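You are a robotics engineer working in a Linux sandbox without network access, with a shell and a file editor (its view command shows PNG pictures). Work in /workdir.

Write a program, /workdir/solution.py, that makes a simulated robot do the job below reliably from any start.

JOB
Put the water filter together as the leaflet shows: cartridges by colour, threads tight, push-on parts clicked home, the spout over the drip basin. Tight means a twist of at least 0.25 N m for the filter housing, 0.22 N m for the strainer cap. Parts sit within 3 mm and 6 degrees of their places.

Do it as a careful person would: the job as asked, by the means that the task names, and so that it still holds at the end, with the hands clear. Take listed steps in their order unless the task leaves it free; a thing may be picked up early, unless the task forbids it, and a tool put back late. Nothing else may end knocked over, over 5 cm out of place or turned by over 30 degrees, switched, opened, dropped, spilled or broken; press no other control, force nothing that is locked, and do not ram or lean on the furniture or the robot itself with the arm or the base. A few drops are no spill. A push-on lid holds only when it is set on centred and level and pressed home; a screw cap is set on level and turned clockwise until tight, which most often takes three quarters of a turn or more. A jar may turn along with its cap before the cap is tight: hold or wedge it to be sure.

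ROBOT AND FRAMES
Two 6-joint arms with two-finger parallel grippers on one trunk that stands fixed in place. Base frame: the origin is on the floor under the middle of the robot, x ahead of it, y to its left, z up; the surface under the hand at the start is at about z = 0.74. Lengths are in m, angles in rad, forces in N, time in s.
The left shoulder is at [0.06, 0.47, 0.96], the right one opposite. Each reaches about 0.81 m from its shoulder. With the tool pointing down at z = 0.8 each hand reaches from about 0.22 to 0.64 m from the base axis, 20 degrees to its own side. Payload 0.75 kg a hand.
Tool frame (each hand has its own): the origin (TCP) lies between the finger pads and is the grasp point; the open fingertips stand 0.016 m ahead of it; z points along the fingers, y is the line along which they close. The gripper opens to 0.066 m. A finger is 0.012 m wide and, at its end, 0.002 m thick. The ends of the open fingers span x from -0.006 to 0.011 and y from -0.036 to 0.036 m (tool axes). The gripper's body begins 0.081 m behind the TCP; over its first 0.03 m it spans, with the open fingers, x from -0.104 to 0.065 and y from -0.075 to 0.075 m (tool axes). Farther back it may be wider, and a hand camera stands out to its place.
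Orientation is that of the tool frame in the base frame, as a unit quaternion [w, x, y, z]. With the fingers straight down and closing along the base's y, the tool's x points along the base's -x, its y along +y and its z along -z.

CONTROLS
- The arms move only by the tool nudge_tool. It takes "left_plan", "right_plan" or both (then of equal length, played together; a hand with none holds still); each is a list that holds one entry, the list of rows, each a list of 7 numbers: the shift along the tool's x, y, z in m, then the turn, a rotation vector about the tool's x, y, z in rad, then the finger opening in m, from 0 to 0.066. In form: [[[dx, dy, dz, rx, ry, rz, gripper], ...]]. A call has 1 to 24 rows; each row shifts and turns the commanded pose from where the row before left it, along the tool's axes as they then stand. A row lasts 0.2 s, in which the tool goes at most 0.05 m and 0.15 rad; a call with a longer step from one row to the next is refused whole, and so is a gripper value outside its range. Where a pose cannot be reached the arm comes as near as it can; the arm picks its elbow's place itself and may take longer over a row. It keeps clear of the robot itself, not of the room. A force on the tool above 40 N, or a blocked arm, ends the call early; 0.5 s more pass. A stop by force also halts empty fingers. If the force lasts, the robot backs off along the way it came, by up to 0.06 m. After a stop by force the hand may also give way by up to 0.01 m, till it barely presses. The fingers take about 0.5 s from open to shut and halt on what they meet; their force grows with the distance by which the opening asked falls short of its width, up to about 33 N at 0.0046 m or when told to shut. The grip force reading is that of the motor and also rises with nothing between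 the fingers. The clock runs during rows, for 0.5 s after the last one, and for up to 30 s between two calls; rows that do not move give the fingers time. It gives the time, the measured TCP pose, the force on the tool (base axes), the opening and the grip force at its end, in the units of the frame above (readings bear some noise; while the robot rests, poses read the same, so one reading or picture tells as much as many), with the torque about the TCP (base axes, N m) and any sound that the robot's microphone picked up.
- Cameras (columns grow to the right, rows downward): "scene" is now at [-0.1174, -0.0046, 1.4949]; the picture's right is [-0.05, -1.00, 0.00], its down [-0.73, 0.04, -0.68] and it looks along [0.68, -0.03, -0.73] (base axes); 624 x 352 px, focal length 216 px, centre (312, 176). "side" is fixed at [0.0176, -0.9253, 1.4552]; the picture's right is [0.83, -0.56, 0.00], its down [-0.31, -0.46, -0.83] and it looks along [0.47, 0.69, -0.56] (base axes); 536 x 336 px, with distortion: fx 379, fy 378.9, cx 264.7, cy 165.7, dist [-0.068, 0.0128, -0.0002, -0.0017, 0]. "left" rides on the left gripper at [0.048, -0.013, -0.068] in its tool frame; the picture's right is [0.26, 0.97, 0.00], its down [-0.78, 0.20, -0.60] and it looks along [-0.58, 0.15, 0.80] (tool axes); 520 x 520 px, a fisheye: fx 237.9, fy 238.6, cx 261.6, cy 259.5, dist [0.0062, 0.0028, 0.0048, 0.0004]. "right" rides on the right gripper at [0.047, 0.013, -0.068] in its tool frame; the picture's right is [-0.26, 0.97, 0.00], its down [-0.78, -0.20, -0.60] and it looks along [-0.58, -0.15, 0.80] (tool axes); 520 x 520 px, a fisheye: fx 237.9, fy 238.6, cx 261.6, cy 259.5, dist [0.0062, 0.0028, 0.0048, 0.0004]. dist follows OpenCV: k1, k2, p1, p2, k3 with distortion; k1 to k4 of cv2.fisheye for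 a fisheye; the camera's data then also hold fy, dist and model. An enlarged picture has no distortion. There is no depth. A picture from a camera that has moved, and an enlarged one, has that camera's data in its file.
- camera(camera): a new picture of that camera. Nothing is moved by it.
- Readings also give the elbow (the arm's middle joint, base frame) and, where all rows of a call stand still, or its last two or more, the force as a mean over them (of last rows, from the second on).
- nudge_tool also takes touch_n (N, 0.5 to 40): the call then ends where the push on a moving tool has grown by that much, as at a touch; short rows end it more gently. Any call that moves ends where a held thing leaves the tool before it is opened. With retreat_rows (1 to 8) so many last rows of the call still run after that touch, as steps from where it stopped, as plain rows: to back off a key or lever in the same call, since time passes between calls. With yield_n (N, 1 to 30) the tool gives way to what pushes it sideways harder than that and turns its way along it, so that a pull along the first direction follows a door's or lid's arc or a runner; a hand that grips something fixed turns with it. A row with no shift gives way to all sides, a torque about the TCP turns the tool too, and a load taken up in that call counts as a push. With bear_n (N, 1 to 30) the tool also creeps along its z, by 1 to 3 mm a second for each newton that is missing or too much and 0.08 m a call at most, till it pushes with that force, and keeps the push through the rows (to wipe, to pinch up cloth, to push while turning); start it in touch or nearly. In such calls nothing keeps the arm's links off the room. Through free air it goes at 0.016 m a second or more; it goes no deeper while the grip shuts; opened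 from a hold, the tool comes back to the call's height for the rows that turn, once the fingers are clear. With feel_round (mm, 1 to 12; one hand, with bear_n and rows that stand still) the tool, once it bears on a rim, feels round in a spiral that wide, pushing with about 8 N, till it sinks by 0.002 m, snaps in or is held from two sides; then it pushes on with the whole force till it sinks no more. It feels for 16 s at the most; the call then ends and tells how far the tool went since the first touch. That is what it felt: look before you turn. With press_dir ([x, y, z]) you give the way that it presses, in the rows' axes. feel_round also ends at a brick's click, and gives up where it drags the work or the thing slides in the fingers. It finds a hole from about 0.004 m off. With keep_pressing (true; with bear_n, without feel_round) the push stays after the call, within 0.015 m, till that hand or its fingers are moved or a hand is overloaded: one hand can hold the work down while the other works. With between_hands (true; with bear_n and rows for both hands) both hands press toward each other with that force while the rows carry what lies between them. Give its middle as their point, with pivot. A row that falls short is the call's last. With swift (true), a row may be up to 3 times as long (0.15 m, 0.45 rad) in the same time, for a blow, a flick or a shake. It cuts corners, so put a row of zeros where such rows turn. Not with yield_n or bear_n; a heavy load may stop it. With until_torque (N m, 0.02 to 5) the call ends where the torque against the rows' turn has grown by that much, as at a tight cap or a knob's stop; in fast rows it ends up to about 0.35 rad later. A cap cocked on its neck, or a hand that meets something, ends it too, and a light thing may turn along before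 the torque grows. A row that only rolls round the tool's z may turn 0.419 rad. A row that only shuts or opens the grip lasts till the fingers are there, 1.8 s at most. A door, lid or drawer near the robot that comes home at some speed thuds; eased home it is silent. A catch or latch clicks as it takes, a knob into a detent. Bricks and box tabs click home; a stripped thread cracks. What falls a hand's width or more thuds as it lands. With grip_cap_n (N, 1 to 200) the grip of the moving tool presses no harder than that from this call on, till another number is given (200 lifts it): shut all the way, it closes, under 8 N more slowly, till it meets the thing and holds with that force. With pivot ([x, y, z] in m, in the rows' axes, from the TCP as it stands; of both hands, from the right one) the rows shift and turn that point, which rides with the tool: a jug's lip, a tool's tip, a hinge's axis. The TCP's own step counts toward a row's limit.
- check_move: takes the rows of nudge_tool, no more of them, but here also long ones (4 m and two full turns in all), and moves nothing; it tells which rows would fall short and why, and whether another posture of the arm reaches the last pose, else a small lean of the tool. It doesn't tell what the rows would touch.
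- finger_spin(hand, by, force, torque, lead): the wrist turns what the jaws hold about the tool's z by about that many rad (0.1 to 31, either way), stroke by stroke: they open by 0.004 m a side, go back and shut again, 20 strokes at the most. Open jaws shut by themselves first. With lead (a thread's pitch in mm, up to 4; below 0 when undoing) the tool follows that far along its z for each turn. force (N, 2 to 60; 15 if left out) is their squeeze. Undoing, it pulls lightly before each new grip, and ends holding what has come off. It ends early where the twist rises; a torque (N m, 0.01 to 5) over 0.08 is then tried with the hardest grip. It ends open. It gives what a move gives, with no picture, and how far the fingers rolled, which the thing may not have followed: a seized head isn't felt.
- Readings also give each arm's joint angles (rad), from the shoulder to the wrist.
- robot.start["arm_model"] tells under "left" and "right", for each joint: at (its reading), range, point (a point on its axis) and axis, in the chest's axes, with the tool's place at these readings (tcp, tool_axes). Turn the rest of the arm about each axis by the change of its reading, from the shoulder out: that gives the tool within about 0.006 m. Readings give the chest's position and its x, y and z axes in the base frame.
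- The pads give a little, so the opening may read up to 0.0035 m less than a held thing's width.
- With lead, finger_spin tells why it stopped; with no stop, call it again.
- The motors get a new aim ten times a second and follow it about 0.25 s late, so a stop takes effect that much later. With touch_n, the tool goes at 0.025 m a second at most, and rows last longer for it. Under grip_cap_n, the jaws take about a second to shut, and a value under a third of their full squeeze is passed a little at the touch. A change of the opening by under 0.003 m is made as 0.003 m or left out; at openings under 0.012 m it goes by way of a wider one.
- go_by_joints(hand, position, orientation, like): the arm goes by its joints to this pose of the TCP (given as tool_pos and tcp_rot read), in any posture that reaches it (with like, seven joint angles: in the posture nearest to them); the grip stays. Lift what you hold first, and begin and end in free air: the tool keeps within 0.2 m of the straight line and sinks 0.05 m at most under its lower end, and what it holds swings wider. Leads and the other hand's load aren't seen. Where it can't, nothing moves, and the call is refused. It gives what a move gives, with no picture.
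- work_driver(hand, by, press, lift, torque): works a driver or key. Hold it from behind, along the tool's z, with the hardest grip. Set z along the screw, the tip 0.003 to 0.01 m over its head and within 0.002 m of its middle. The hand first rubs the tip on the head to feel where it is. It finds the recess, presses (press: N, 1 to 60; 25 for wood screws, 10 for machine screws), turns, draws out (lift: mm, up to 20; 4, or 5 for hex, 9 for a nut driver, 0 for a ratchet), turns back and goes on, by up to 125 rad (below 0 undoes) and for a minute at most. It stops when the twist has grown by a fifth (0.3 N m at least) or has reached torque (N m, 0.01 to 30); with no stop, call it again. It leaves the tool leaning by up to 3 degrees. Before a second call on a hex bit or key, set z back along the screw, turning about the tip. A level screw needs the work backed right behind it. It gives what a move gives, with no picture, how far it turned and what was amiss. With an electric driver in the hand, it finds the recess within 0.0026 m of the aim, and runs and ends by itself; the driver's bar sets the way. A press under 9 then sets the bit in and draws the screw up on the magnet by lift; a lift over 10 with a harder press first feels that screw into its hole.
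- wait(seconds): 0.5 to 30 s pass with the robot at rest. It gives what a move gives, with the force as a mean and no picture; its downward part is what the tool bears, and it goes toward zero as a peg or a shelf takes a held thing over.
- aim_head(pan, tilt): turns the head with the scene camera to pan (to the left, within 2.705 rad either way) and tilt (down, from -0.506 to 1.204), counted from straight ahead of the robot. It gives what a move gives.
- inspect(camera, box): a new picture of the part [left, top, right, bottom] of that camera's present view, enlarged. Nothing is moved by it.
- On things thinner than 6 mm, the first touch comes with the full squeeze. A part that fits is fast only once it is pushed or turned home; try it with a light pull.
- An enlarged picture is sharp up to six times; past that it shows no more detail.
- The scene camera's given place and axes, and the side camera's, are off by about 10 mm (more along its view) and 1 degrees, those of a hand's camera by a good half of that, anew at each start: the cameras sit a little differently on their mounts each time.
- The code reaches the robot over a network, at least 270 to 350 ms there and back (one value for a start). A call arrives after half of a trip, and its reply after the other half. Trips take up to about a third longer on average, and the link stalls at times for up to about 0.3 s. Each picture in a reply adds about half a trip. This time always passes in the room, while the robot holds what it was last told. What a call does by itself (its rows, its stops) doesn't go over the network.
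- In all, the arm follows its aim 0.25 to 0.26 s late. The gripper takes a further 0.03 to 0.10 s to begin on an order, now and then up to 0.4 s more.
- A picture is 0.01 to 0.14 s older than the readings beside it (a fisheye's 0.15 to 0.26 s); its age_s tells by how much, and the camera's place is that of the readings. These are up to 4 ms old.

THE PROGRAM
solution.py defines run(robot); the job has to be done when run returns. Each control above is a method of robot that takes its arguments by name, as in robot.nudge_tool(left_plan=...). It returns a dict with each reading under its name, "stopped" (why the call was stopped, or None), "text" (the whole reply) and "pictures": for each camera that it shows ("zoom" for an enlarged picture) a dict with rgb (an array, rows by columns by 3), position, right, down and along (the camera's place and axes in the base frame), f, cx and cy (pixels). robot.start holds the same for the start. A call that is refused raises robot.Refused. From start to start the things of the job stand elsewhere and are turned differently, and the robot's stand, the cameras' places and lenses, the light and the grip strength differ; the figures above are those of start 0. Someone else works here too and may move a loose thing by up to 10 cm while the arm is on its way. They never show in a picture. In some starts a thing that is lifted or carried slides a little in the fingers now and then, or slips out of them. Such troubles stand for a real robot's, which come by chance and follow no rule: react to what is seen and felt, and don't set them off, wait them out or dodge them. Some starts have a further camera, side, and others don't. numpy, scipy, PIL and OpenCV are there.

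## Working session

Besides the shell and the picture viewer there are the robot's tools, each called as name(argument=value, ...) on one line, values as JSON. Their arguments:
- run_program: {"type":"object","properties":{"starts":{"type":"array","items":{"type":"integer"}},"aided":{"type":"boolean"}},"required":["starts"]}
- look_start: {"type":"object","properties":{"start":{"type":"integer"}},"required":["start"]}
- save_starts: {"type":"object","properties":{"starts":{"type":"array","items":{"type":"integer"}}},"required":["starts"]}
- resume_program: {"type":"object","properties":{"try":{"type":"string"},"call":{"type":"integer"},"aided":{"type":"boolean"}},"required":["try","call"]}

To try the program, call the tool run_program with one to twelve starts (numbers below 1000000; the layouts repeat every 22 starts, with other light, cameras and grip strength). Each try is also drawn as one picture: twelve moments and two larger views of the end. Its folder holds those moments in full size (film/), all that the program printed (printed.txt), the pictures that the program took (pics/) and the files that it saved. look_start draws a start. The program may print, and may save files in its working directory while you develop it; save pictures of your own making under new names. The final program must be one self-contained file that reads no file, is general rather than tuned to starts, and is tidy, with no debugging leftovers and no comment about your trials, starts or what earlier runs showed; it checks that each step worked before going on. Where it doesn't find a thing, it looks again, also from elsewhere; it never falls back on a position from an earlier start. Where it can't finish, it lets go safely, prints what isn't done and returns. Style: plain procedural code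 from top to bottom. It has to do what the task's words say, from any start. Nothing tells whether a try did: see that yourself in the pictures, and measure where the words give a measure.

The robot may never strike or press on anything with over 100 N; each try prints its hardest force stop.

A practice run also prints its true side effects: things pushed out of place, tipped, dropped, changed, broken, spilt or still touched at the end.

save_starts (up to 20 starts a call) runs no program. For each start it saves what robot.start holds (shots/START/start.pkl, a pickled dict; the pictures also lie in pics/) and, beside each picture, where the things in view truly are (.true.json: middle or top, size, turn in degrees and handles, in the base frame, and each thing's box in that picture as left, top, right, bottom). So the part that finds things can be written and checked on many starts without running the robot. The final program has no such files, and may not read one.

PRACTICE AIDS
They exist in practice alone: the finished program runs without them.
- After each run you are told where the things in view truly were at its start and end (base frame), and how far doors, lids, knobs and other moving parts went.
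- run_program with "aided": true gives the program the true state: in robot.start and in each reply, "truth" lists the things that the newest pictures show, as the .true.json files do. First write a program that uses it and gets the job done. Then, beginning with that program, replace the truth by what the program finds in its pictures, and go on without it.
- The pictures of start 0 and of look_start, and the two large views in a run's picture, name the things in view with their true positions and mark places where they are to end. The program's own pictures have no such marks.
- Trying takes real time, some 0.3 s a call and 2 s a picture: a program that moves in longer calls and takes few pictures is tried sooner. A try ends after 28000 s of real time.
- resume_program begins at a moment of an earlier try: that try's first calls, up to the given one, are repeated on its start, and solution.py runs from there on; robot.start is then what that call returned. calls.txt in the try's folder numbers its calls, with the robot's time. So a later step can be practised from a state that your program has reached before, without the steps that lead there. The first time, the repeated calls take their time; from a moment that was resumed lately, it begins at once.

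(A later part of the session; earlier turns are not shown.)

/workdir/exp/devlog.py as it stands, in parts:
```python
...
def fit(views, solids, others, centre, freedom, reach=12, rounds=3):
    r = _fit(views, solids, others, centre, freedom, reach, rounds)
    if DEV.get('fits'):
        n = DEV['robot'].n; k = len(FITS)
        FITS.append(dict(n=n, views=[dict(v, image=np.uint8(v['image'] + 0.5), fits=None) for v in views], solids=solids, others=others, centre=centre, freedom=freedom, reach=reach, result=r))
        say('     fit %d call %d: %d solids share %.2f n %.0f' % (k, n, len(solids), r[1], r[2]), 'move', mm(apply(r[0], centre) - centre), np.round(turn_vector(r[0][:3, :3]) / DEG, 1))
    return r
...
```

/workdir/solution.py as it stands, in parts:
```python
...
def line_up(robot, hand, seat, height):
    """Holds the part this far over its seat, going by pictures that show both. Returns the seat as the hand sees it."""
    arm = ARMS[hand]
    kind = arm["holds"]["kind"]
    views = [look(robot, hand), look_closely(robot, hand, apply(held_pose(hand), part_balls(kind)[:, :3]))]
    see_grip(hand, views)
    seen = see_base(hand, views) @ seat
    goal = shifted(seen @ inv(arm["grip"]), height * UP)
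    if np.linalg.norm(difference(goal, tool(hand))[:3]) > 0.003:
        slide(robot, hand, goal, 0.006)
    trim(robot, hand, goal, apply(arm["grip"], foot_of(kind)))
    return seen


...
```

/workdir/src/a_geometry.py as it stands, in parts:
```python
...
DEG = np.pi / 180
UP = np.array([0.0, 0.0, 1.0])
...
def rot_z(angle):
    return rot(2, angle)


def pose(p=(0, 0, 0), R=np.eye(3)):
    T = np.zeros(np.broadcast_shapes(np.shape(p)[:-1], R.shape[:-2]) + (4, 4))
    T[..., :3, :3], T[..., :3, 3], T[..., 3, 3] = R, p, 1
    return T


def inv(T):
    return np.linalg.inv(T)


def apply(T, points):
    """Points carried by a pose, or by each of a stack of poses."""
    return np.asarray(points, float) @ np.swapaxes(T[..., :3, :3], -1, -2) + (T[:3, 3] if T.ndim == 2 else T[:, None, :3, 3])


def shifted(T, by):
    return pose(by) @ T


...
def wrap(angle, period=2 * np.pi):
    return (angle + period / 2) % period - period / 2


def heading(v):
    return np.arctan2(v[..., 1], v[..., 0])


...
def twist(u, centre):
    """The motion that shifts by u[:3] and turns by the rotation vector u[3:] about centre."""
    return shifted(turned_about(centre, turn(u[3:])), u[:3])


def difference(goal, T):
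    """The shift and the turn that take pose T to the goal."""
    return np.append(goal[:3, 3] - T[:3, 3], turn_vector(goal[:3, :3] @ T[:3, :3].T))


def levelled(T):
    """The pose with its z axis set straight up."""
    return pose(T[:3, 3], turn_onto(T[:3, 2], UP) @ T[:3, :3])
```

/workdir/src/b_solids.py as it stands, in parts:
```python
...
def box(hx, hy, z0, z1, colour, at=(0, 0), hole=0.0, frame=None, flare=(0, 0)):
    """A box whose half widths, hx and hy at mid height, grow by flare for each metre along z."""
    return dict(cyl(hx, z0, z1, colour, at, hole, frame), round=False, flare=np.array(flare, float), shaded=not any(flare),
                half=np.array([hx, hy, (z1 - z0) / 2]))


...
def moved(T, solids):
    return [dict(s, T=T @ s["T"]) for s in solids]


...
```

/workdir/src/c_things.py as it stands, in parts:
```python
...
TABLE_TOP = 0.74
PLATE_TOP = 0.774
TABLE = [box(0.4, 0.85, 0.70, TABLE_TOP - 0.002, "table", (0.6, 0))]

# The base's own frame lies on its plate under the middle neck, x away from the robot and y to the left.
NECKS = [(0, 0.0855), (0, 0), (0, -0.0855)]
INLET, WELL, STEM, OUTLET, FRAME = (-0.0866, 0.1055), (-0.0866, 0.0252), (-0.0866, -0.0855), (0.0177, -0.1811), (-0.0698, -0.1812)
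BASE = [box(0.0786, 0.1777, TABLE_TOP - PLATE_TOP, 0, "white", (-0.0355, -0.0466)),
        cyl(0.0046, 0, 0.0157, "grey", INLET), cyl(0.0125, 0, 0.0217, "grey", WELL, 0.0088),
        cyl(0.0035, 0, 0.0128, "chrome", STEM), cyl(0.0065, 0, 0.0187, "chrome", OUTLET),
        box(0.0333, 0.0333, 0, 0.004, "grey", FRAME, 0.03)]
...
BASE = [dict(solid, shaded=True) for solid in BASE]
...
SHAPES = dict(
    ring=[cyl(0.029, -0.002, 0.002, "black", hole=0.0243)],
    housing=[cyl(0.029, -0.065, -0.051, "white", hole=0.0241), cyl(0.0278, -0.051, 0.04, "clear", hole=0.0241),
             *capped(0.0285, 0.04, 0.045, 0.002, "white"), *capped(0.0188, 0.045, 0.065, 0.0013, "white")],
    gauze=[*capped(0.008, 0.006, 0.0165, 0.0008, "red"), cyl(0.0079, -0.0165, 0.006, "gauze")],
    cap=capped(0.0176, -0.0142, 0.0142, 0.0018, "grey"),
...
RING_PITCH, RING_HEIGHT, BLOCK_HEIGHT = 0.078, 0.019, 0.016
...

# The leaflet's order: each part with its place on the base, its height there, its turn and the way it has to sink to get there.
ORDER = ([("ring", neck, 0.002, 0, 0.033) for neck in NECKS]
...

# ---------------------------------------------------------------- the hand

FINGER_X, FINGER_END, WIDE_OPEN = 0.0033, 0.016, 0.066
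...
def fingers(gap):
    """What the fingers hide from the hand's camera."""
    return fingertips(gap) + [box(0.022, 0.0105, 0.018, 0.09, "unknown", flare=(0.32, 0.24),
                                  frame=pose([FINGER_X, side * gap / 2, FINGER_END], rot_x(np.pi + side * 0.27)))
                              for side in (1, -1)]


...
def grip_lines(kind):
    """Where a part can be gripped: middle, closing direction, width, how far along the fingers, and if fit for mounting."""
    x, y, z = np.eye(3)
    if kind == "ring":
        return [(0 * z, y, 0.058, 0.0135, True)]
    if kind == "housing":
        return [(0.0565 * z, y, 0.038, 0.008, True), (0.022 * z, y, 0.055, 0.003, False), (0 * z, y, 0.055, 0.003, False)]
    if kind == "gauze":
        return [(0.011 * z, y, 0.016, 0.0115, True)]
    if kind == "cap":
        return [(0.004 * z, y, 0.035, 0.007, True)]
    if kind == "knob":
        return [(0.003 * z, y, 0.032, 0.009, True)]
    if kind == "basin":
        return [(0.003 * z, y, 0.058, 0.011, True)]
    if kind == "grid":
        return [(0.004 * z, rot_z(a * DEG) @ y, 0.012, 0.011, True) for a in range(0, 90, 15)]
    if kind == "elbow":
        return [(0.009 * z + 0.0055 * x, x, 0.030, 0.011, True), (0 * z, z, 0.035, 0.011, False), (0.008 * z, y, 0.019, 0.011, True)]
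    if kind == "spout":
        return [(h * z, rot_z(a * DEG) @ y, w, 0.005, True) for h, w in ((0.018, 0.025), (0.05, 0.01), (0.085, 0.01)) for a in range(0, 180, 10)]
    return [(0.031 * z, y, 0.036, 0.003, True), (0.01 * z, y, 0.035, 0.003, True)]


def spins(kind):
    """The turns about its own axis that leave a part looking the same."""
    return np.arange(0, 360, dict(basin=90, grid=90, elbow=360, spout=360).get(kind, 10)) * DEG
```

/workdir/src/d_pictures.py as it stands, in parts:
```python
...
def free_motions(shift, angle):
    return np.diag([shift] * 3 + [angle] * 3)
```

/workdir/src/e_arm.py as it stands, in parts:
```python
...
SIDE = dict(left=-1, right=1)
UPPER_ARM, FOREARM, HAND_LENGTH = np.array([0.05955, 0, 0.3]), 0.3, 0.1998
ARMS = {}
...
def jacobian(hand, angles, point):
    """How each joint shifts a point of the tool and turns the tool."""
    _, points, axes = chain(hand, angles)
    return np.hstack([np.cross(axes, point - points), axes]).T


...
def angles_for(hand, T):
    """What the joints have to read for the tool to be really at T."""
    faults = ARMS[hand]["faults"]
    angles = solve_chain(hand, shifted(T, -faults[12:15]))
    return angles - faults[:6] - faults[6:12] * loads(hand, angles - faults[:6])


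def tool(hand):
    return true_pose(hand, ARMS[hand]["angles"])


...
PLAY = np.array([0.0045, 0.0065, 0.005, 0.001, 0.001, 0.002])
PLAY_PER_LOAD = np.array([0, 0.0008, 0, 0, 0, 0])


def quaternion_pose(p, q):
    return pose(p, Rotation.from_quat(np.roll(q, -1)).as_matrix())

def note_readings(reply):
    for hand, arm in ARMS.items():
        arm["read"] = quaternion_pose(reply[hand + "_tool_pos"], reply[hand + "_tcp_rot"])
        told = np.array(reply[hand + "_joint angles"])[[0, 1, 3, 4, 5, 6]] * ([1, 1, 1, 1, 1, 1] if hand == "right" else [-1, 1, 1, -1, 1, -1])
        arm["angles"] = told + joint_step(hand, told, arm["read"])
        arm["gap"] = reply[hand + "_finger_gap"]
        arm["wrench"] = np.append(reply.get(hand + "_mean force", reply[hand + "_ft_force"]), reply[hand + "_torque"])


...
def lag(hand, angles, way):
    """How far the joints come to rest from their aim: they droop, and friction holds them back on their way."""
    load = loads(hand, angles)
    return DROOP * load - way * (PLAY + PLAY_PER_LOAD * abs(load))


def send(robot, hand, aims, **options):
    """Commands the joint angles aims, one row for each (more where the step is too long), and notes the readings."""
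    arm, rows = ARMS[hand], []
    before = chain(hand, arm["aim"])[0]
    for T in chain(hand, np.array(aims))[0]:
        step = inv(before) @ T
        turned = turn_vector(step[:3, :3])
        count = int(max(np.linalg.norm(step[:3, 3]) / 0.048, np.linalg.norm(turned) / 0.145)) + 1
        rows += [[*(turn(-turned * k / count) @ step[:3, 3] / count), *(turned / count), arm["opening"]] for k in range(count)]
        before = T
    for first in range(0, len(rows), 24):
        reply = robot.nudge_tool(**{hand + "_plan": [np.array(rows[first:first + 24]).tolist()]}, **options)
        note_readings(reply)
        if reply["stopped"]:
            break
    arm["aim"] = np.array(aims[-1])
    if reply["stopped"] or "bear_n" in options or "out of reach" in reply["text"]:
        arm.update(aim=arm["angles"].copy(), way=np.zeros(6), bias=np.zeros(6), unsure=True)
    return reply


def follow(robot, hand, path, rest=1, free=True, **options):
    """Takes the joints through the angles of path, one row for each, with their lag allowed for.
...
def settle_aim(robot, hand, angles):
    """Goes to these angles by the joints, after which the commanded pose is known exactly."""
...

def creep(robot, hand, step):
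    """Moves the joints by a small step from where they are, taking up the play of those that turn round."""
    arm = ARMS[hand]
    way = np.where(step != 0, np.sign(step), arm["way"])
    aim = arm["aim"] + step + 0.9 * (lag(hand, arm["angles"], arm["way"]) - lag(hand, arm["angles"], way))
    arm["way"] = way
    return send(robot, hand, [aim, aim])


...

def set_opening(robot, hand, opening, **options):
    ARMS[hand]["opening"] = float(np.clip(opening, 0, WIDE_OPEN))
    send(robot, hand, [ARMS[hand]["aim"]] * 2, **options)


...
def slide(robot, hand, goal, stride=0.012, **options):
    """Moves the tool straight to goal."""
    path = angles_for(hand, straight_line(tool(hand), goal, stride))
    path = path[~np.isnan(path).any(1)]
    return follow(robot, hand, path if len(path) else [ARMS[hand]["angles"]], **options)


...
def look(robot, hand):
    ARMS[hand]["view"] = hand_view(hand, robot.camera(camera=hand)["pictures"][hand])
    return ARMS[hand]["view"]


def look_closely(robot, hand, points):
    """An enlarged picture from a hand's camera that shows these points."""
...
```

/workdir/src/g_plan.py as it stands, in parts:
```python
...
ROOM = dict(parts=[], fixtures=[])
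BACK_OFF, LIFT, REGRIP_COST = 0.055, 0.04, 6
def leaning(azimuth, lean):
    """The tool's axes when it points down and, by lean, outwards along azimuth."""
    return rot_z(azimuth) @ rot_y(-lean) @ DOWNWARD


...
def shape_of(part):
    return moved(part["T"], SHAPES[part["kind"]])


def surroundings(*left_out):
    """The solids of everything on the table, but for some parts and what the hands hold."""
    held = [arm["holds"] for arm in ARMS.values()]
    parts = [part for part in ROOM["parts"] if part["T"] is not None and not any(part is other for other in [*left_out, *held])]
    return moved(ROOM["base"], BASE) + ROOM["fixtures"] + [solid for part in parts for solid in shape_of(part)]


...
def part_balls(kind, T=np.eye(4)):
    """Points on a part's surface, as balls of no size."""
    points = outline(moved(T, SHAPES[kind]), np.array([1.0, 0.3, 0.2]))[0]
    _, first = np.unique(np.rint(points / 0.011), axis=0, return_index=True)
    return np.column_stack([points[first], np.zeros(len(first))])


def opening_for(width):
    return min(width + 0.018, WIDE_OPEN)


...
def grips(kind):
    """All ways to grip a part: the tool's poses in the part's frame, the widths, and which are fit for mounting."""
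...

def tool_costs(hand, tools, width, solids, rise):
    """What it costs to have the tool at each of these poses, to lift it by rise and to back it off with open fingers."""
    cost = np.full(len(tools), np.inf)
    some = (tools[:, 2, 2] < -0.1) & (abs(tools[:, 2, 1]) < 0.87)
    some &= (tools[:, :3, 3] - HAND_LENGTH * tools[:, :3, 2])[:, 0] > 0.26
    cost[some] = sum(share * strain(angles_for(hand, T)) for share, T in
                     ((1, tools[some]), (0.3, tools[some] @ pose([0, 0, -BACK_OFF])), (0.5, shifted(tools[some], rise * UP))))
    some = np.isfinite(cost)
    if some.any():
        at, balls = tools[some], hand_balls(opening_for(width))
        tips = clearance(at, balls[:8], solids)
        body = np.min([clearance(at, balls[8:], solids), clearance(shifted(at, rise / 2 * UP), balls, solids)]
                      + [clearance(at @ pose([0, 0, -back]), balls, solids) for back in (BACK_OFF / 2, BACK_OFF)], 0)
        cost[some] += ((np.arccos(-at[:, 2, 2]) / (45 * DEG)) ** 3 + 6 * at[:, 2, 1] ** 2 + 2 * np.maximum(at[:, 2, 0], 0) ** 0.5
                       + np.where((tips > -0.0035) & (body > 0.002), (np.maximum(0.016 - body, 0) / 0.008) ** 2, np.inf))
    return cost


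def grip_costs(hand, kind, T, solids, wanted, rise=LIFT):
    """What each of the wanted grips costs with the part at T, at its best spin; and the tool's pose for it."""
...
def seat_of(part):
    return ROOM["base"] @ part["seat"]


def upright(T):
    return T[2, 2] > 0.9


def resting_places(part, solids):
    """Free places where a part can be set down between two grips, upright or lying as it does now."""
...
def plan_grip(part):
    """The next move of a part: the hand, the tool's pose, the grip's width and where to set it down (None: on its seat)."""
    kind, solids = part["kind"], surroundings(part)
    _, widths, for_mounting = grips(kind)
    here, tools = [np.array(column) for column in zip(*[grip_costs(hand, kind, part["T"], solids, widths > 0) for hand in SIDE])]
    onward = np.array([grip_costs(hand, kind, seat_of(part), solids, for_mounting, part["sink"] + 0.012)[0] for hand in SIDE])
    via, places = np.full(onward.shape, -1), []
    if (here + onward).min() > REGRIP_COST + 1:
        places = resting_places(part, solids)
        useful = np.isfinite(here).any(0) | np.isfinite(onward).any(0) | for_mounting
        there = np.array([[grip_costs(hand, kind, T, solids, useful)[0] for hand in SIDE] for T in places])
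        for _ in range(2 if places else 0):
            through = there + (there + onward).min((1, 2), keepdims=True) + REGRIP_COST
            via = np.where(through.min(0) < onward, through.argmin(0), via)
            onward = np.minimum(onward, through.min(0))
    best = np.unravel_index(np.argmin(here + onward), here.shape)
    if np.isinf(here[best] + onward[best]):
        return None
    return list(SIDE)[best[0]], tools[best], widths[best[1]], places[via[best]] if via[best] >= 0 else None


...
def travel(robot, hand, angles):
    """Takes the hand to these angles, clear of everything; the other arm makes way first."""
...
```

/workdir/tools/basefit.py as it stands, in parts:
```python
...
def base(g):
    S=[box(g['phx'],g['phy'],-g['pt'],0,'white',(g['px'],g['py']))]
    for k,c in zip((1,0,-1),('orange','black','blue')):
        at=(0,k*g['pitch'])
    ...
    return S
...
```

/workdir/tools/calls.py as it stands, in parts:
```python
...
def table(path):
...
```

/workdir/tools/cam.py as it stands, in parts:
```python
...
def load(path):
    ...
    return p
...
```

```bash
cd /workdir; python3 - <<'E'
p='src/e_arm.py'; s=open(p).read()
a=s.index('def creep('); b=s.index('def set_opening(')
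s=s[:a]+'''def creep(robot, hand, step, rows=1):
    """Moves the joints by a small step from where they are, taking up the play of those that turn round."""
    arm = ARMS[hand]
    way = np.where(step != 0, np.sign(step), arm["way"])
    start = arm["aim"] + 0.9 * (lag(hand, arm["angles"], arm["way"]) - lag(hand, arm["angles"], way))
    arm["way"] = way
    return send(robot, hand, [start + step * min(k / rows, 1) for k in range(1, rows + 2)])


def correct(robot, hand, goal, point, within):
    """One step that brings a point riding with the tool towards its goal, sparing joints that would move too little.

    within is what counts as near enough sideways, in height and in tilt. Returns False if it is near enough already.
    """
    arm = ARMS[hand]
    scale = 1 / np.repeat(within, [2, 1, 3])
    now = tool(hand) @ pose(point)
    error = difference(goal @ pose(point), now)
    rows = int(np.linalg.norm(error[:3]) / 0.003) + 1
    error = error * scale
    if max(np.hypot(*error[:2]), abs(error[2]), np.linalg.norm(error[3:])) < 1:
        return False
    J = jacobian(hand, arm["angles"], now[:3, 3]) * scale[:, None]
    options = []
    for moving in itertools.product((False, True), repeat=6):
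        step = np.linalg.solve((J * moving).T @ (J * moving) + np.eye(6) / (0.02 * rows) ** 2, (J * moving).T @ error)
        doubt = np.where(step * arm["way"] > 0, 0.0003, 0.15 * PLAY + 0.0003) * moving
        options.append((np.sum((error - J @ step) ** 2) + np.sum((J * doubt) ** 2), step))
    creep(robot, hand, min(options, key=lambda option: option[0])[1], rows)
    return True


def trim(robot, hand, goal, point, within=(0.001, 0.0012, 1.5 * DEG)):
    for _ in range(3):
        if not correct(robot, hand, goal, point, within):
            break


def push(robot, hand, point, force):
    """Pushes straight down through a point of the tool, by aiming each soft joint beyond where it is, and eases off."""
    arm = ARMS[hand]
    torques = jacobian(hand, arm["angles"], apply(tool(hand), point))[:3].T @ (-force * UP)
    slack = arm["angles"] - lag(hand, arm["angles"], 0)
    full = arm["angles"] - lag(hand, arm["angles"], np.tanh(torques)) + SOFTNESS * torques
    send(robot, hand, [*np.linspace(arm["aim"], full, 8), full, full, full])
    send(robot, hand, np.linspace(arm["aim"], slack, 5))
    arm["way"] = np.zeros(6)


'''+s[b:]
s=s.replace('''PLAY_PER_LOAD = np.array([0, 0.0008, 0, 0, 0, 0])
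''','''PLAY_PER_LOAD = np.array([0, 0.0008, 0, 0, 0, 0])
SOFTNESS = np.array([0.015, 0.0038, 0.0038, 0.018, 0.014, 0.02])
HEARD = dict(clicks=0)
''')
s=s.replace('''def note_readings(reply):
''','''def note_readings(reply):
    HEARD["clicks"] += any(word in str(reply.get("heard")) for word in ("snap", "click"))
''')
s=s.replace('''if reply["stopped"] or "bear_n" in options or "out of reach"''','''if reply["stopped"] or "out of reach"''')
open(p,'w').write(s)

p='src/c_things.py'; s=open(p).read()
a=s.index("# The leaflet's order"); b=s.index('# ---------------------------------------------------------------- the hand')
s=s[:a]+'''# The leaflet's order: each part with its place on the base, the height and the turn with which it comes to rest there,
# and how far it sinks from where it first meets its seat.
ORDER = ([("ring", neck, 0.002, 0, 0.015) for neck in NECKS]
         + [(kind, neck, 0.059, 0, 0.0195) for kind, neck in zip(("sediment", "carbon", "membrane"), NECKS)]
         + [("housing", NECKS[k], 0.078, 0, 0.002) for k in (1, 0, 2)]
         + [("gauze", WELL, 0.0165, 0, 0.0217), ("cap", WELL, 0.029, 0, 0.007), ("knob", STEM, 0.012, 0, 0.012),
            ("elbow", INLET, 0.019, 90, 0.015), ("basin", FRAME, 0.01, 0, 0.004), ("grid", FRAME, 0.0215, 0, 0.009),
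            ("spout", OUTLET, 0.001, 180, 0.018)])
SCREWED, CLICKED = ("housing", "cap"), ("knob", "elbow", "spout")

# Rings and housings pass over a peg or a cartridge on their way down, so they are brought in higher than the rest.
HEADROOM = dict(ring=0.045, housing=0.102)

'''+s[b:]
s=s.replace('for h, w in ((0.018, 0.025), (0.05, 0.01), (0.085, 0.01))','for h, w in ((0.018, 0.025), (0.042, 0.01), (0.085, 0.01))')
s=s.replace('''TABLE = [box(0.4, 0.85, 0.70, TABLE_TOP - 0.002, "table", (0.6, 0))]
''','''TABLE = [box(0.4, 0.85, 0.70, TABLE_TOP - 0.002, "table", (0.6, 0))]
TRUNK = [box(0.1, 0.7, 0.5, 0.89, "unknown", (0.08, 0))]
''')
open(p,'w').write(s)

p='src/g_plan.py'; s=open(p).read()
s=s.replace('''    some &= (tools[:, :3, 3] - HAND_LENGTH * tools[:, :3, 2])[:, 0] > 0.26
''','')
s=s.replace('return moved(ROOM["base"], BASE) + ROOM["fixtures"] +','return TRUNK + moved(ROOM["base"], BASE) + ROOM["fixtures"] +')
s=s.replace('''def upright(T):''','''def headroom(part):
    """How high over its seat a part is brought in."""
    return HEADROOM.get(part["kind"], part["sink"] + 0.012)


def upright(T):''')
s=s.replace('for_mounting, part["sink"] + 0.012)[0]','for_mounting, headroom(part))[0]')
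s=s.replace('''    if kind == "spout":
        return [ROOM["block"] @ pose(BLOCK_HEIGHT * UP, rot_z(yaw * DEG)) for yaw in range(-90, 1, 15)]
''','')
s=s.replace('''    onward = np.array([grip_costs(hand, kind, seat_of(part), solids, for_mounting, headroom(part))[0] for hand in SIDE])
''','''    onward = np.min([[grip_costs(hand, kind, T, solids, for_mounting, headroom(part))[0] + extra for hand in SIDE]
                     for T, extra in seatings(part)], 0)
''')
s=s.replace('''    if (here + onward).min() > REGRIP_COST + 1:''','''    if (here + onward).min() > REGRIP_COST + 1 and kind != "spout":''')
s=s.replace('''def headroom(part):''','''def seatings(part):
    """The poses in which a part may be put on, each with its cost: spout and elbow can be swivelled once they are on."""
    yaws = dict(spout=(0, 30, 60, 90), elbow=(0, -45, 45, 90)).get(part["kind"], (0,))
    return [(seat_of(part) @ pose(R=rot_z(yaw * DEG)), (2.5 + abs(yaw) / 45) * (yaw != 0)) for yaw in yaws]


def headroom(part):''')
open(p,'w').write(s)
E
cat > src/i_handling.py <<'E'
# ---------------------------------------------------------------- seeing what the hand works on


def hidden_by(hand, view, *left_out):
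    """All that a hand's picture shows besides some parts: the table, the other things and the fingers."""
    return TABLE + surroundings(*left_out) + moved(view["tool"], fingers(ARMS[hand]["gap"]))


def fit_part(views, kind, T, others, spread, reach):
    motion, share, count, _ = fit(views, moved(T, SHAPES[kind]), others, T[:3, 3], np.diag(spread), reach)
    return motion @ T, share * min(count / 30, 1)


def both_views(robot, hand, kind, T):
    """A wide and an enlarged picture of a part at T."""
    points = apply(T, part_balls(kind)[:, :3])
    return [look(robot, hand), look_closely(robot, hand, points[points[:, 2] < points[:, 2].min() + 0.09])]


def locate(robot, hand, part):
    """Finds exactly where a part rests, from where the hand is. False if it is not about where it was."""
    kind = part["kind"]
    tilt = 0.05 if kind == "spout" or not part.get("level", True) else 0.01
    views = both_views(robot, hand, kind, part["T"])
    others = hidden_by(hand, views[0], part)
    T, share = fit_part(views[:1], kind, part["T"], others, [0.006, 0.006, 0.002, tilt, tilt, 0.12], 24)
    T, share = fit_part(views, kind, T, others, [0.002, 0.002, 0.001, tilt, tilt, 0.05], 12)
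    if share > 0.35:
        part["T"] = T
    return share > 0.35


def see_grip(hand, views):
    """Finds how the held part lies in the fingers: about as it was taken unless the pictures show that it has slid."""
    arm = ARMS[hand]
    at = views[0]["tool"]
    solids, others = moved(at @ arm["grip"], SHAPES[arm["holds"]["kind"]]), hidden_by(hand, views[0])
    in_tool = np.kron(np.eye(2), at[:3, :3].T)
    fits = [fit(views, solids, others, apply(at, [FINGER_X, 0, 0.008]), np.diag(spread) @ in_tool, reach) for spread, reach in
            (([0.001, 0.0005, 0.001, 0.003, 0.01, 0.008], 10), ([0.004, 0.0007, 0.004, 0.03, 0.12, 0.05], 32))]
    motion, share, _, _ = fits[int(fits[1][1] > 1.1 * fits[0][1] + 0.02)]
    if share > 0.3:
        arm["grip"] = inv(at) @ motion @ at @ arm["grip"]
    return share > 0.3


def see_base(hand, views):
    """The small motion that takes the base to where this hand sees it from where it is."""
    arm = ARMS[hand]
    at = views[0]["tool"]
    basin = [solid for part in ROOM["parts"] if part["done"] and part["kind"] == "basin" for solid in shape_of(part)]
    others = [solid for part in ROOM["parts"] if part["T"] is not None and not (part["done"] and part["kind"] == "basin")
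              for solid in moved(held_pose(hand) if part is arm["holds"] else part["T"], SHAPES[part["kind"]])]
    others += TABLE + moved(at, fingers(arm["gap"]))
    motion, share, _, _ = fit(views, moved(ROOM["base"], BASE) + basin, others, at[:3, 3], free_motions(0.002, 0.006), 16)
    return motion if share > 0.4 else np.eye(4)


# ---------------------------------------------------------------- taking parts and setting them down

SQUEEZE, RING_SQUEEZE = dict(ring=8, gauze=12), 2
STEP_DOWN, EXACT = 0.002, (0.0003, 0.001, 0.8 * DEG)


def held_pose(hand):
    return tool(hand) @ ARMS[hand]["grip"]


def foot_of(kind):
    return part_balls(kind)[:, 2].min() * UP


def above_table(at):
    """The tool's pose, raised if its fingertips would touch the table."""
    corners = apply(at, [(FINGER_X + x, y, FINGER_END) for x in (-0.006, 0.006) for y in (-0.03, 0.03)])
    return shifted(at, max(TABLE_TOP + 0.0003 - corners[:, 2].min(), 0) * UP)


def approach(robot, hand, at, width):
    """Brings the open fingers from their backed-off pose round a part."""
    ARMS[hand]["opening"] = opening_for(width)
    slide(robot, hand, at @ pose([0, 0, -0.03]))
    slide(robot, hand, at, 0.008)
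    trim(robot, hand, at, np.array([0, 0, 0.01]))


def back_off(robot, hand):
    slide(robot, hand, tool(hand) @ pose([0, 0, -BACK_OFF]))
    if ARMS[hand]["unsure"]:
        settle_aim(robot, hand, ARMS[hand]["angles"].copy())


def still_held(hand):
    """Whether the fingers stand as far apart as the part is wide. A part that is gone counts as lost."""
    arm = ARMS[hand]
    if arm["gap"] < (0.004 if arm["holds"]["kind"] == "ring" else max(0.4 * arm["width"], 0.004)):
        arm["holds"].update(T=None, last=held_pose(hand))
        arm.update(holds=None, opening=WIDE_OPEN)
    return arm["holds"] is not None


def take(robot, hand, part, at, width):
    """Grips a part with the tool at a pose, corrected by a look from near by, and lifts it."""
    arm = ARMS[hand]
    grip = inv(at) @ part["T"]
    arm["opening"] = WIDE_OPEN
    travel(robot, hand, angles_for(hand, at @ pose([0, 0, -BACK_OFF])))
    if not locate(robot, hand, part):
        part.update(T=None, last=part["T"])
        return False
    at = above_table(part["T"] @ inv(grip))
    approach(robot, hand, at, width)
    set_opening(robot, hand, 0, grip_cap_n=SQUEEZE.get(part["kind"], 200))
    missed = difference(inv(tool(hand)) @ at, np.eye(4)) * [1, 0, 1, 0, 1, 0]
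    arm.update(holds=part, grip=twist(missed, np.zeros(3)) @ inv(at) @ part["T"], width=width)
    slide(robot, hand, shifted(tool(hand), lift_for(part) * UP), 0.008)
    return still_held(hand)


def let_go(robot, hand):
    """Opens the fingers and backs off the way they came."""
    arm = ARMS[hand]
    arm["holds"]["T"] = held_pose(hand)
    set_opening(robot, hand, opening_for(arm["width"]), grip_cap_n=200)
    arm["holds"] = None
    back_off(robot, hand)


def best_pose(hand, places, rise):
    """Of some places, each with a cost, the pose for the held part that suits the arm best; None if none will do."""
    arm = ARMS[hand]
    poses = np.concatenate([T @ pose(R=rot_z(spins(arm["holds"]["kind"]))) for T, _ in places])
    cost = tool_costs(hand, poses @ inv(arm["grip"]), arm["width"], surroundings(), rise)
    cost = cost + np.repeat([extra for _, extra in places], len(poses) // len(places))
    return poses[cost.argmin()] if np.isfinite(cost.min()) else None


def carry(robot, hand, places, rise):
    """Carries the held part to over the best of some places. Returns its pose there, None if that can't be done."""
    T = best_pose(hand, places, rise)
    if T is not None:
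        travel(robot, hand, angles_for(hand, shifted(T, rise * UP) @ inv(ARMS[hand]["grip"])))
    return T if still_held(hand) else None


def height_over(hand, T):
    return (held_pose(hand) - T)[2, 3]


def lower(robot, hand, T, sink):
    """Lowers the held part towards T till it is stopped, gently and keeping it over T. Returns how high it stays.

    It goes in short steps while it may meet the rim of its seat, which is sink above T.
    """
    arm = ARMS[hand]
    foot = apply(arm["grip"], foot_of(arm["holds"]["kind"]))
    asked = height = height_over(hand, T)
    for _ in range(30):
        inside = 0.004 < height < sink - 0.005 and height - asked < 0.002
        step = height - 0.002 if inside else STEP_DOWN
        asked = (height if height > sink + 0.004 else asked) - step
        correct(robot, hand, shifted(T, (height - step) * UP) @ inv(arm["grip"]), foot, EXACT)
        height = height_over(hand, T)
        if height - asked > 0.0035 or height < -0.003:
            break
    return height


def ease(robot, hand):
    """Takes the push off what the hand has set down, so that the hand doesn't spring when it lets go."""
    arm = ARMS[hand]
    send(robot, hand, [arm["angles"] - lag(hand, arm["angles"], 0.5 * arm["way"]) - arm["bias"]] * 2)


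def put_down(robot, hand, places):
    """Sets the held part down on the table, at the best of some places."""
    arm = ARMS[hand]
    part = arm["holds"]
    for _ in range(2):
        T = carry(robot, hand, [(place, 0) for place in places], LIFT)
        if T is None or part["kind"] == "ring":
            break
        before = arm["grip"]
        see_grip(hand, [look(robot, hand)])
        if np.linalg.norm(difference(arm["grip"], before)[3:]) < 5 * DEG:
            break
    if arm["holds"] is None:
        return
    if T is None:
        T = shifted(held_pose(hand), (TABLE_TOP - apply(held_pose(hand), part_balls(part["kind"])[:, :3])[:, 2].min()) * UP)
    slide(robot, hand, shifted(T, 0.006 * UP) @ inv(arm["grip"]), 0.008)
    lower(robot, hand, T, 0)
    ease(robot, hand)
    let_go(robot, hand)
    part.update(T=shifted(T, (part["T"] - T)[:3, 3] * [1, 1, 0]), level=True)
E
cat > src/j_mounting.py <<'E'
# ---------------------------------------------------------------- putting a held part on its seat

PRESS_FORCES, TIGHT_TWIST = (20, 28, 33), 0.4
TRIAL_OFFSETS = [(0, 0), (0, 0), (0.0012, 0), (-0.0012, 0), (0, 0.0012), (0, -0.0012)]


def line_up(robot, hand, seat, height):
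    """Holds the part this far over its seat, going by pictures that show both.

    Returns the seat as the hand sees it, or None if the part is gone or has slid so that it can't be put on.
    """
    arm = ARMS[hand]
    part = arm["holds"]
    for _ in range(3):
        views = both_views(robot, hand, part["kind"], held_pose(hand))
        see_grip(hand, views)
        seen = see_base(hand, views) @ seat
        goal = seen @ inv(arm["grip"])
        if not still_held(hand) or np.isinf(tool_costs(hand, goal[None], arm["width"], surroundings(), height, -0.003)[0]):
            return None
        error = difference(shifted(seen, height * UP), held_pose(hand))
        if np.linalg.norm(error[:3]) < 0.003 and np.linalg.norm(error[3:]) < 2.5 * DEG:
            break
        slide(robot, hand, shifted(goal, height * UP), 0.006)
    return seen


def put_on(robot, hand, seat):
    """Brings the held part down on its seat; where it meets the rim it is raised and tried again. False if it has to be regripped."""
    arm = ARMS[hand]
    part = arm["holds"]
    hover = part["sink"] + 0.012
    if part["kind"] in HEADROOM:
        if part["kind"] == "ring":
            set_opening(robot, hand, 0, grip_cap_n=RING_SQUEEZE)
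        seen = line_up(robot, hand, seat, headroom(part))
        if seen is None:
            return False
        slide(robot, hand, shifted(seen, hover * UP) @ inv(arm["grip"]), 0.006)
    for attempt, offset in enumerate(TRIAL_OFFSETS):
        seen = line_up(robot, hand, seat, hover)
        if seen is None:
            return False
        height = lower(robot, hand, shifted(seen, [*offset, 0]), part["sink"])
        if height < max(0.55 * part["sink"], 0.0025) or attempt == len(TRIAL_OFFSETS) - 1:
            break
        slide(robot, hand, shifted(tool(hand), (hover - height) * UP), 0.004)
    ease(robot, hand)
    let_go(robot, hand)
    return True


def seated(robot, hand, part):
    """Looks whether a part that was let go rests on its seat, however it is turned about its axis, and notes where it is."""
    kind, released = part["kind"], part["T"]
    part["T"] = pose(seat_of(part)[:3, 3], levelled(released)[:3, :3])
    views = both_views(robot, hand, kind, part["T"])
    motion = see_base(hand, views)
    views = [dict(view, T=inv(motion) @ view["T"], tool=inv(motion) @ view["tool"]) for view in views]
    others = hidden_by(hand, views[0], part)
    home, share = fit_part(views, kind, part["T"], others, [0.0007, 0.0007, 0.001, 0.003, 0.003, 0.1], 12)
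    loose, other = max([fit_part(views, kind, T, others, [0.004, 0.004, 0.004, 0.12, 0.12, 0.1], 32) for T in (part["T"], released)],
                       key=lambda result: result[1])
    off = difference(loose, part["T"])
    astray = np.hypot(*off[:2]) > 0.003 or off[2] > max(0.5 * part["sink"], 0.0015) or np.hypot(*off[3:5]) > 3 * DEG
    if share > 0.3 and not (astray and other > 1.15 * share + 0.02):
        part.update(T=home, level=True)
        return True
    part.update(T=loose if other > 0.4 else None, last=loose, level=False)
    return False


# ---------------------------------------------------------------- turning and pressing parts home


def widest_swing(part, angle):
    """The hand, the grip's width and the tool's poses for the longest swing, of up to angle, about a seated part's axis."""
    tools, widths, for_mounting = grips(part["kind"])
    solids, best = surroundings(part), (0, None)
    round_part = len(spins(part["kind"])) > 4
    steps = int(abs(angle) / (8 * DEG)) + 1
    turns = np.arange(steps + 1 + 45 * round_part) * angle / steps
    for hand, width in itertools.product(SIDE, np.unique(widths[for_mounting])):
        swings = levelled(part["T"]) @ pose(R=rot_z(turns)) @ tools[for_mounting & (widths == width)][:, None]
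        cost = tool_costs(hand, swings.reshape(-1, 4, 4), width, solids, 0.01).reshape(swings.shape[:2])
        fine = (np.maximum(cost[:, 1:], cost[:, :-1]) < 8) & (abs(np.diff(angles_for(hand, swings), axis=1)).max(2) < 0.45)
        for first in range(len(turns) - steps):
            lengths = np.cumprod(fine[:, first:first + steps], 1).sum(1)
            for k in np.flatnonzero(lengths):
                worth = lengths[k] / (1 + 0.1 * cost[k, first:first + lengths[k] + 1].mean())
                if worth > best[0]:
                    best = (worth, (hand, width, swings[k, first:first + lengths[k] + 1]))
    return best[1]


def reach_for(robot, hand, part, tools):
    """Goes to where the first of these tool poses is backed off, and returns them as they lie by a look at the base."""
    ARMS[hand]["opening"] = WIDE_OPEN
    travel(robot, hand, angles_for(hand, tools[0] @ pose([0, 0, -BACK_OFF])))
    return see_base(hand, [look(robot, hand)]) @ tools


def screw_tight(robot, part):
    """Turns a seated part clockwise, stroke by stroke, till two strokes in a row end against the twist."""
    part["T"] = pose(seat_of(part)[:3, 3])
    plan = widest_swing(part, -144 * DEG)
    if plan is None:
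        return False
    hand, width, swing = plan
    swing = reach_for(robot, hand, part, swing)
    approach(robot, hand, swing[0], width)
    turned, stops = 0, 0
    while turned < 5 * 360 * DEG and stops < 2:
        now = shifted(swing, -min(turned / (2 * np.pi) * PITCH[part["kind"]], 0.007) * UP)
        set_opening(robot, hand, 0, grip_cap_n=200)
        if ARMS[hand]["gap"] < width - 0.008:
            break
        reply = follow(robot, hand, angles_for(hand, shifted(now[1:], -0.002 * UP)), rest=0, free=False, until_torque=TIGHT_TWIST)
        reached = np.argmin([np.linalg.norm(difference(T, tool(hand))[3:]) for T in now])
        turned += max(reached, 1) * 8 * DEG
        stops = stops + 1 if "torque" in str(reply["stopped"]) else 0
        ARMS[hand]["opening"] = opening_for(width)
        send(robot, hand, [ARMS[hand]["angles"] - lag(hand, ARMS[hand]["angles"], 0)] * 2)
        if stops < 2:
            follow(robot, hand, angles_for(hand, now[reached::-1]))
    ARMS[hand]["opening"] = opening_for(width)
    back_off(robot, hand)
    return stops == 2


def turn_left(part):
    """How far a seated part still has to turn about its axis."""
    return wrap(heading(seat_of(part)[:3, 0]) - heading(part["T"][:3, 0]))


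def swivel(robot, part):
    """Turns a seated spout or elbow till it points the way that the leaflet shows."""
    for _ in range(5):
        if abs(turn_left(part)) < 2.5 * DEG:
            break
        plan = widest_swing(part, turn_left(part))
        if plan is None:
            break
        hand, width, swing = plan
        grip = inv(swing[0]) @ part["T"]
        swing = reach_for(robot, hand, part, swing)
        approach(robot, hand, swing[0], width)
        set_opening(robot, hand, 0, grip_cap_n=200)
        ARMS[hand].update(holds=part, grip=grip, width=width)
        follow(robot, hand, angles_for(hand, swing[1:]), rest=2, free=False)
        ease(robot, hand)
        let_go(robot, hand)
        if not seated(robot, hand, part):
            return False
    return abs(turn_left(part)) < 5 * DEG


def pressing_pose(part):
    """The hand, the tool's pose and its point with which a part is best pressed: on its top, or the spout on its collar."""
    top = 0.0315 if part["kind"] == "spout" else part_balls(part["kind"])[:, 2].max()
    azimuth, lean = np.reshape(np.meshgrid(np.arange(-90, 91, 7.5) * DEG, np.arange(0, 61, 7.5) * DEG), (2, -1))
    points = np.array([FINGER_X, 0, FINGER_END]) + np.minimum(lean / (12 * DEG), 1)[:, None] * [0.0055, 0, 0]
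    tools = pose(apply(part["T"], top * UP), leaning(azimuth, lean)) @ pose(-points)
    width = 0.01 if part["kind"] == "spout" else -0.012
    solids = surroundings(part) + shape_of(part)[3:] * (part["kind"] == "spout")
    cost = np.array([tool_costs(hand, tools, width, solids, 0.01) + 4 * angles_for(hand, tools)[:, 3] ** 2 for hand in SIDE])
    side, k = np.unravel_index(np.nanargmin(cost), cost.shape)
    return (list(SIDE)[side], tools[k], points[k]) if np.isfinite(cost[side, k]) else None


def press_home(robot, part, clicks):
    """Presses a seated part, harder each time, till more than this many clicks have been heard."""
    plan = pressing_pose(part)
    if plan is None or HEARD["clicks"] > clicks:
        return HEARD["clicks"] > clicks
    hand, at, point = plan
    at = reach_for(robot, hand, part, at[None])[0]
    if part["kind"] == "spout":
        approach(robot, hand, shifted(at, 0.003 * UP), 0.01)
        set_opening(robot, hand, 0, grip_cap_n=200)
    else:
        ARMS[hand]["opening"] = 0
        slide(robot, hand, shifted(at, 0.012 * UP))
        trim(robot, hand, shifted(at, 0.004 * UP), point, (0.0015, 0.002, 3 * DEG))
        correct(robot, hand, shifted(at, -0.004 * UP), point, EXACT)
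    for force in PRESS_FORCES:
        push(robot, hand, point, force)
        if HEARD["clicks"] > clicks:
            break
    if part["kind"] == "spout":
        set_opening(robot, hand, opening_for(0.01))
    else:
        slide(robot, hand, shifted(tool(hand), 0.012 * UP), 0.006)
    back_off(robot, hand)
    return HEARD["clicks"] > clicks


# ---------------------------------------------------------------- one part, from the table to its place


def bring(robot, part):
    """Takes a part, regrips it on the table where that is needed, and puts it on its seat. Returns the hand that did."""
    for _ in range(10):
        if part["T"] is None and not find_again(robot, part):
            return None
        plan = plan_grip(part)
        if plan is None:
            return None
        hand, at, width, place = plan
        if not take(robot, hand, part, at, width):
            continue
        if place is None:
            seat = carry(robot, hand, seatings(part), headroom(part))
            if seat is not None and put_on(robot, hand, seat):
                return hand
        if ARMS[hand]["holds"] is not None:
            if place is None:
                slide(robot, hand, shifted(tool(hand), max(headroom(part) - height_over(hand, seat_of(part)), 0) * UP), 0.008)
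            put_down(robot, hand, resting_places(part, surroundings()) if place is None else [place])
    return None


def mount_part(robot, part):
    """Does one step of the leaflet and checks it, beginning again where it has not worked."""
    for _ in range(4):
        clicks = HEARD["clicks"]
        hand = bring(robot, part)
        if hand is None:
            return False
        if not seated(robot, hand, part) or (len(spins(part["kind"])) == 1 and not swivel(robot, part)):
            continue
        if part["kind"] in SCREWED and not screw_tight(robot, part):
            continue
        if part["kind"] not in CLICKED or press_home(robot, part, clicks):
            return True
    return False
E
python3 - <<'E'
p='/workdir/src/g_plan.py'; s=open(p).read()
s=s.replace('''def tool_costs(hand, tools, width, solids, rise):
    """What it costs to have the tool at each of these poses, to lift it by rise and to back it off with open fingers."""''','''def tool_costs(hand, tools, width, solids, rise, margin=0.002):
    """What it costs to have the tool at each of these poses, to lift it by rise and to back it off with open fingers."""''')
s=s.replace('np.where((tips > -0.0035) & (body > 0.002),','np.where((tips > margin - 0.0055) & (body > margin),')
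s=s.replace('''def upright(T):''','''def lift_for(part):
    """How far a part is lifted when it is taken: right off its seat if it is on there."""
    on_seat = "seat" in part and np.linalg.norm((part["T"] - seat_of(part))[:2, 3]) < 0.02
    return max(headroom(part), LIFT) if on_seat else LIFT


def upright(T):''')
s=s.replace('grip_costs(hand, kind, part["T"], solids, widths > 0)','grip_costs(hand, kind, part["T"], solids, widths > 0, lift_for(part))')
open(p,'w').write(s)
p='/workdir/src/c_things.py'; s=open(p).read()
s=s.replace('''SCREWED, CLICKED = ("housing", "cap"), ("knob", "elbow", "spout")''','''PITCH, CLICKED = dict(housing=0.0033, cap=0.002), ("knob", "elbow", "spout")''')
open(p,'w').write(s)
p='/workdir/src/j_mounting.py'; s=open(p).read()
s=s.replace('in SCREWED','in PITCH')
open(p,'w').write(s)
E
grep -o "heard[^,]*" runs/014_start0/calls.txt | head -2; python3 - <<'E'
import pickle
C=pickle.load(open('/workdir/runs/014_start0/calls.pkl','rb'))
print([ (c['n'],c['reply'].get('heard')) for c in C if c['reply'].get('heard')], list(C[95]['reply'].keys()))
E
```

```text
[(96, 'snap')] ['stopped', 'text', 'clock', 'left_tool_pos', 'left_tcp_rot', 'left_ft_force', 'left_mean force', 'left_torque', 'left_finger_gap', 'left_grasp_force', 'left_joint angles', 'left_elbow', 'right_tool_pos', 'right_tcp_rot', 'right_ft_force', 'right_mean force', 'right_torque', 'right_finger_gap', 'right_grasp_force', 'right_joint angles', 'right_elbow', 'right hand out of reach, approached as far as the arm can', "right joints allow a turn about the tool's z of", 'chest position', 'chest axes', 'head pan, tilt', 'heard', 'truth']
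```

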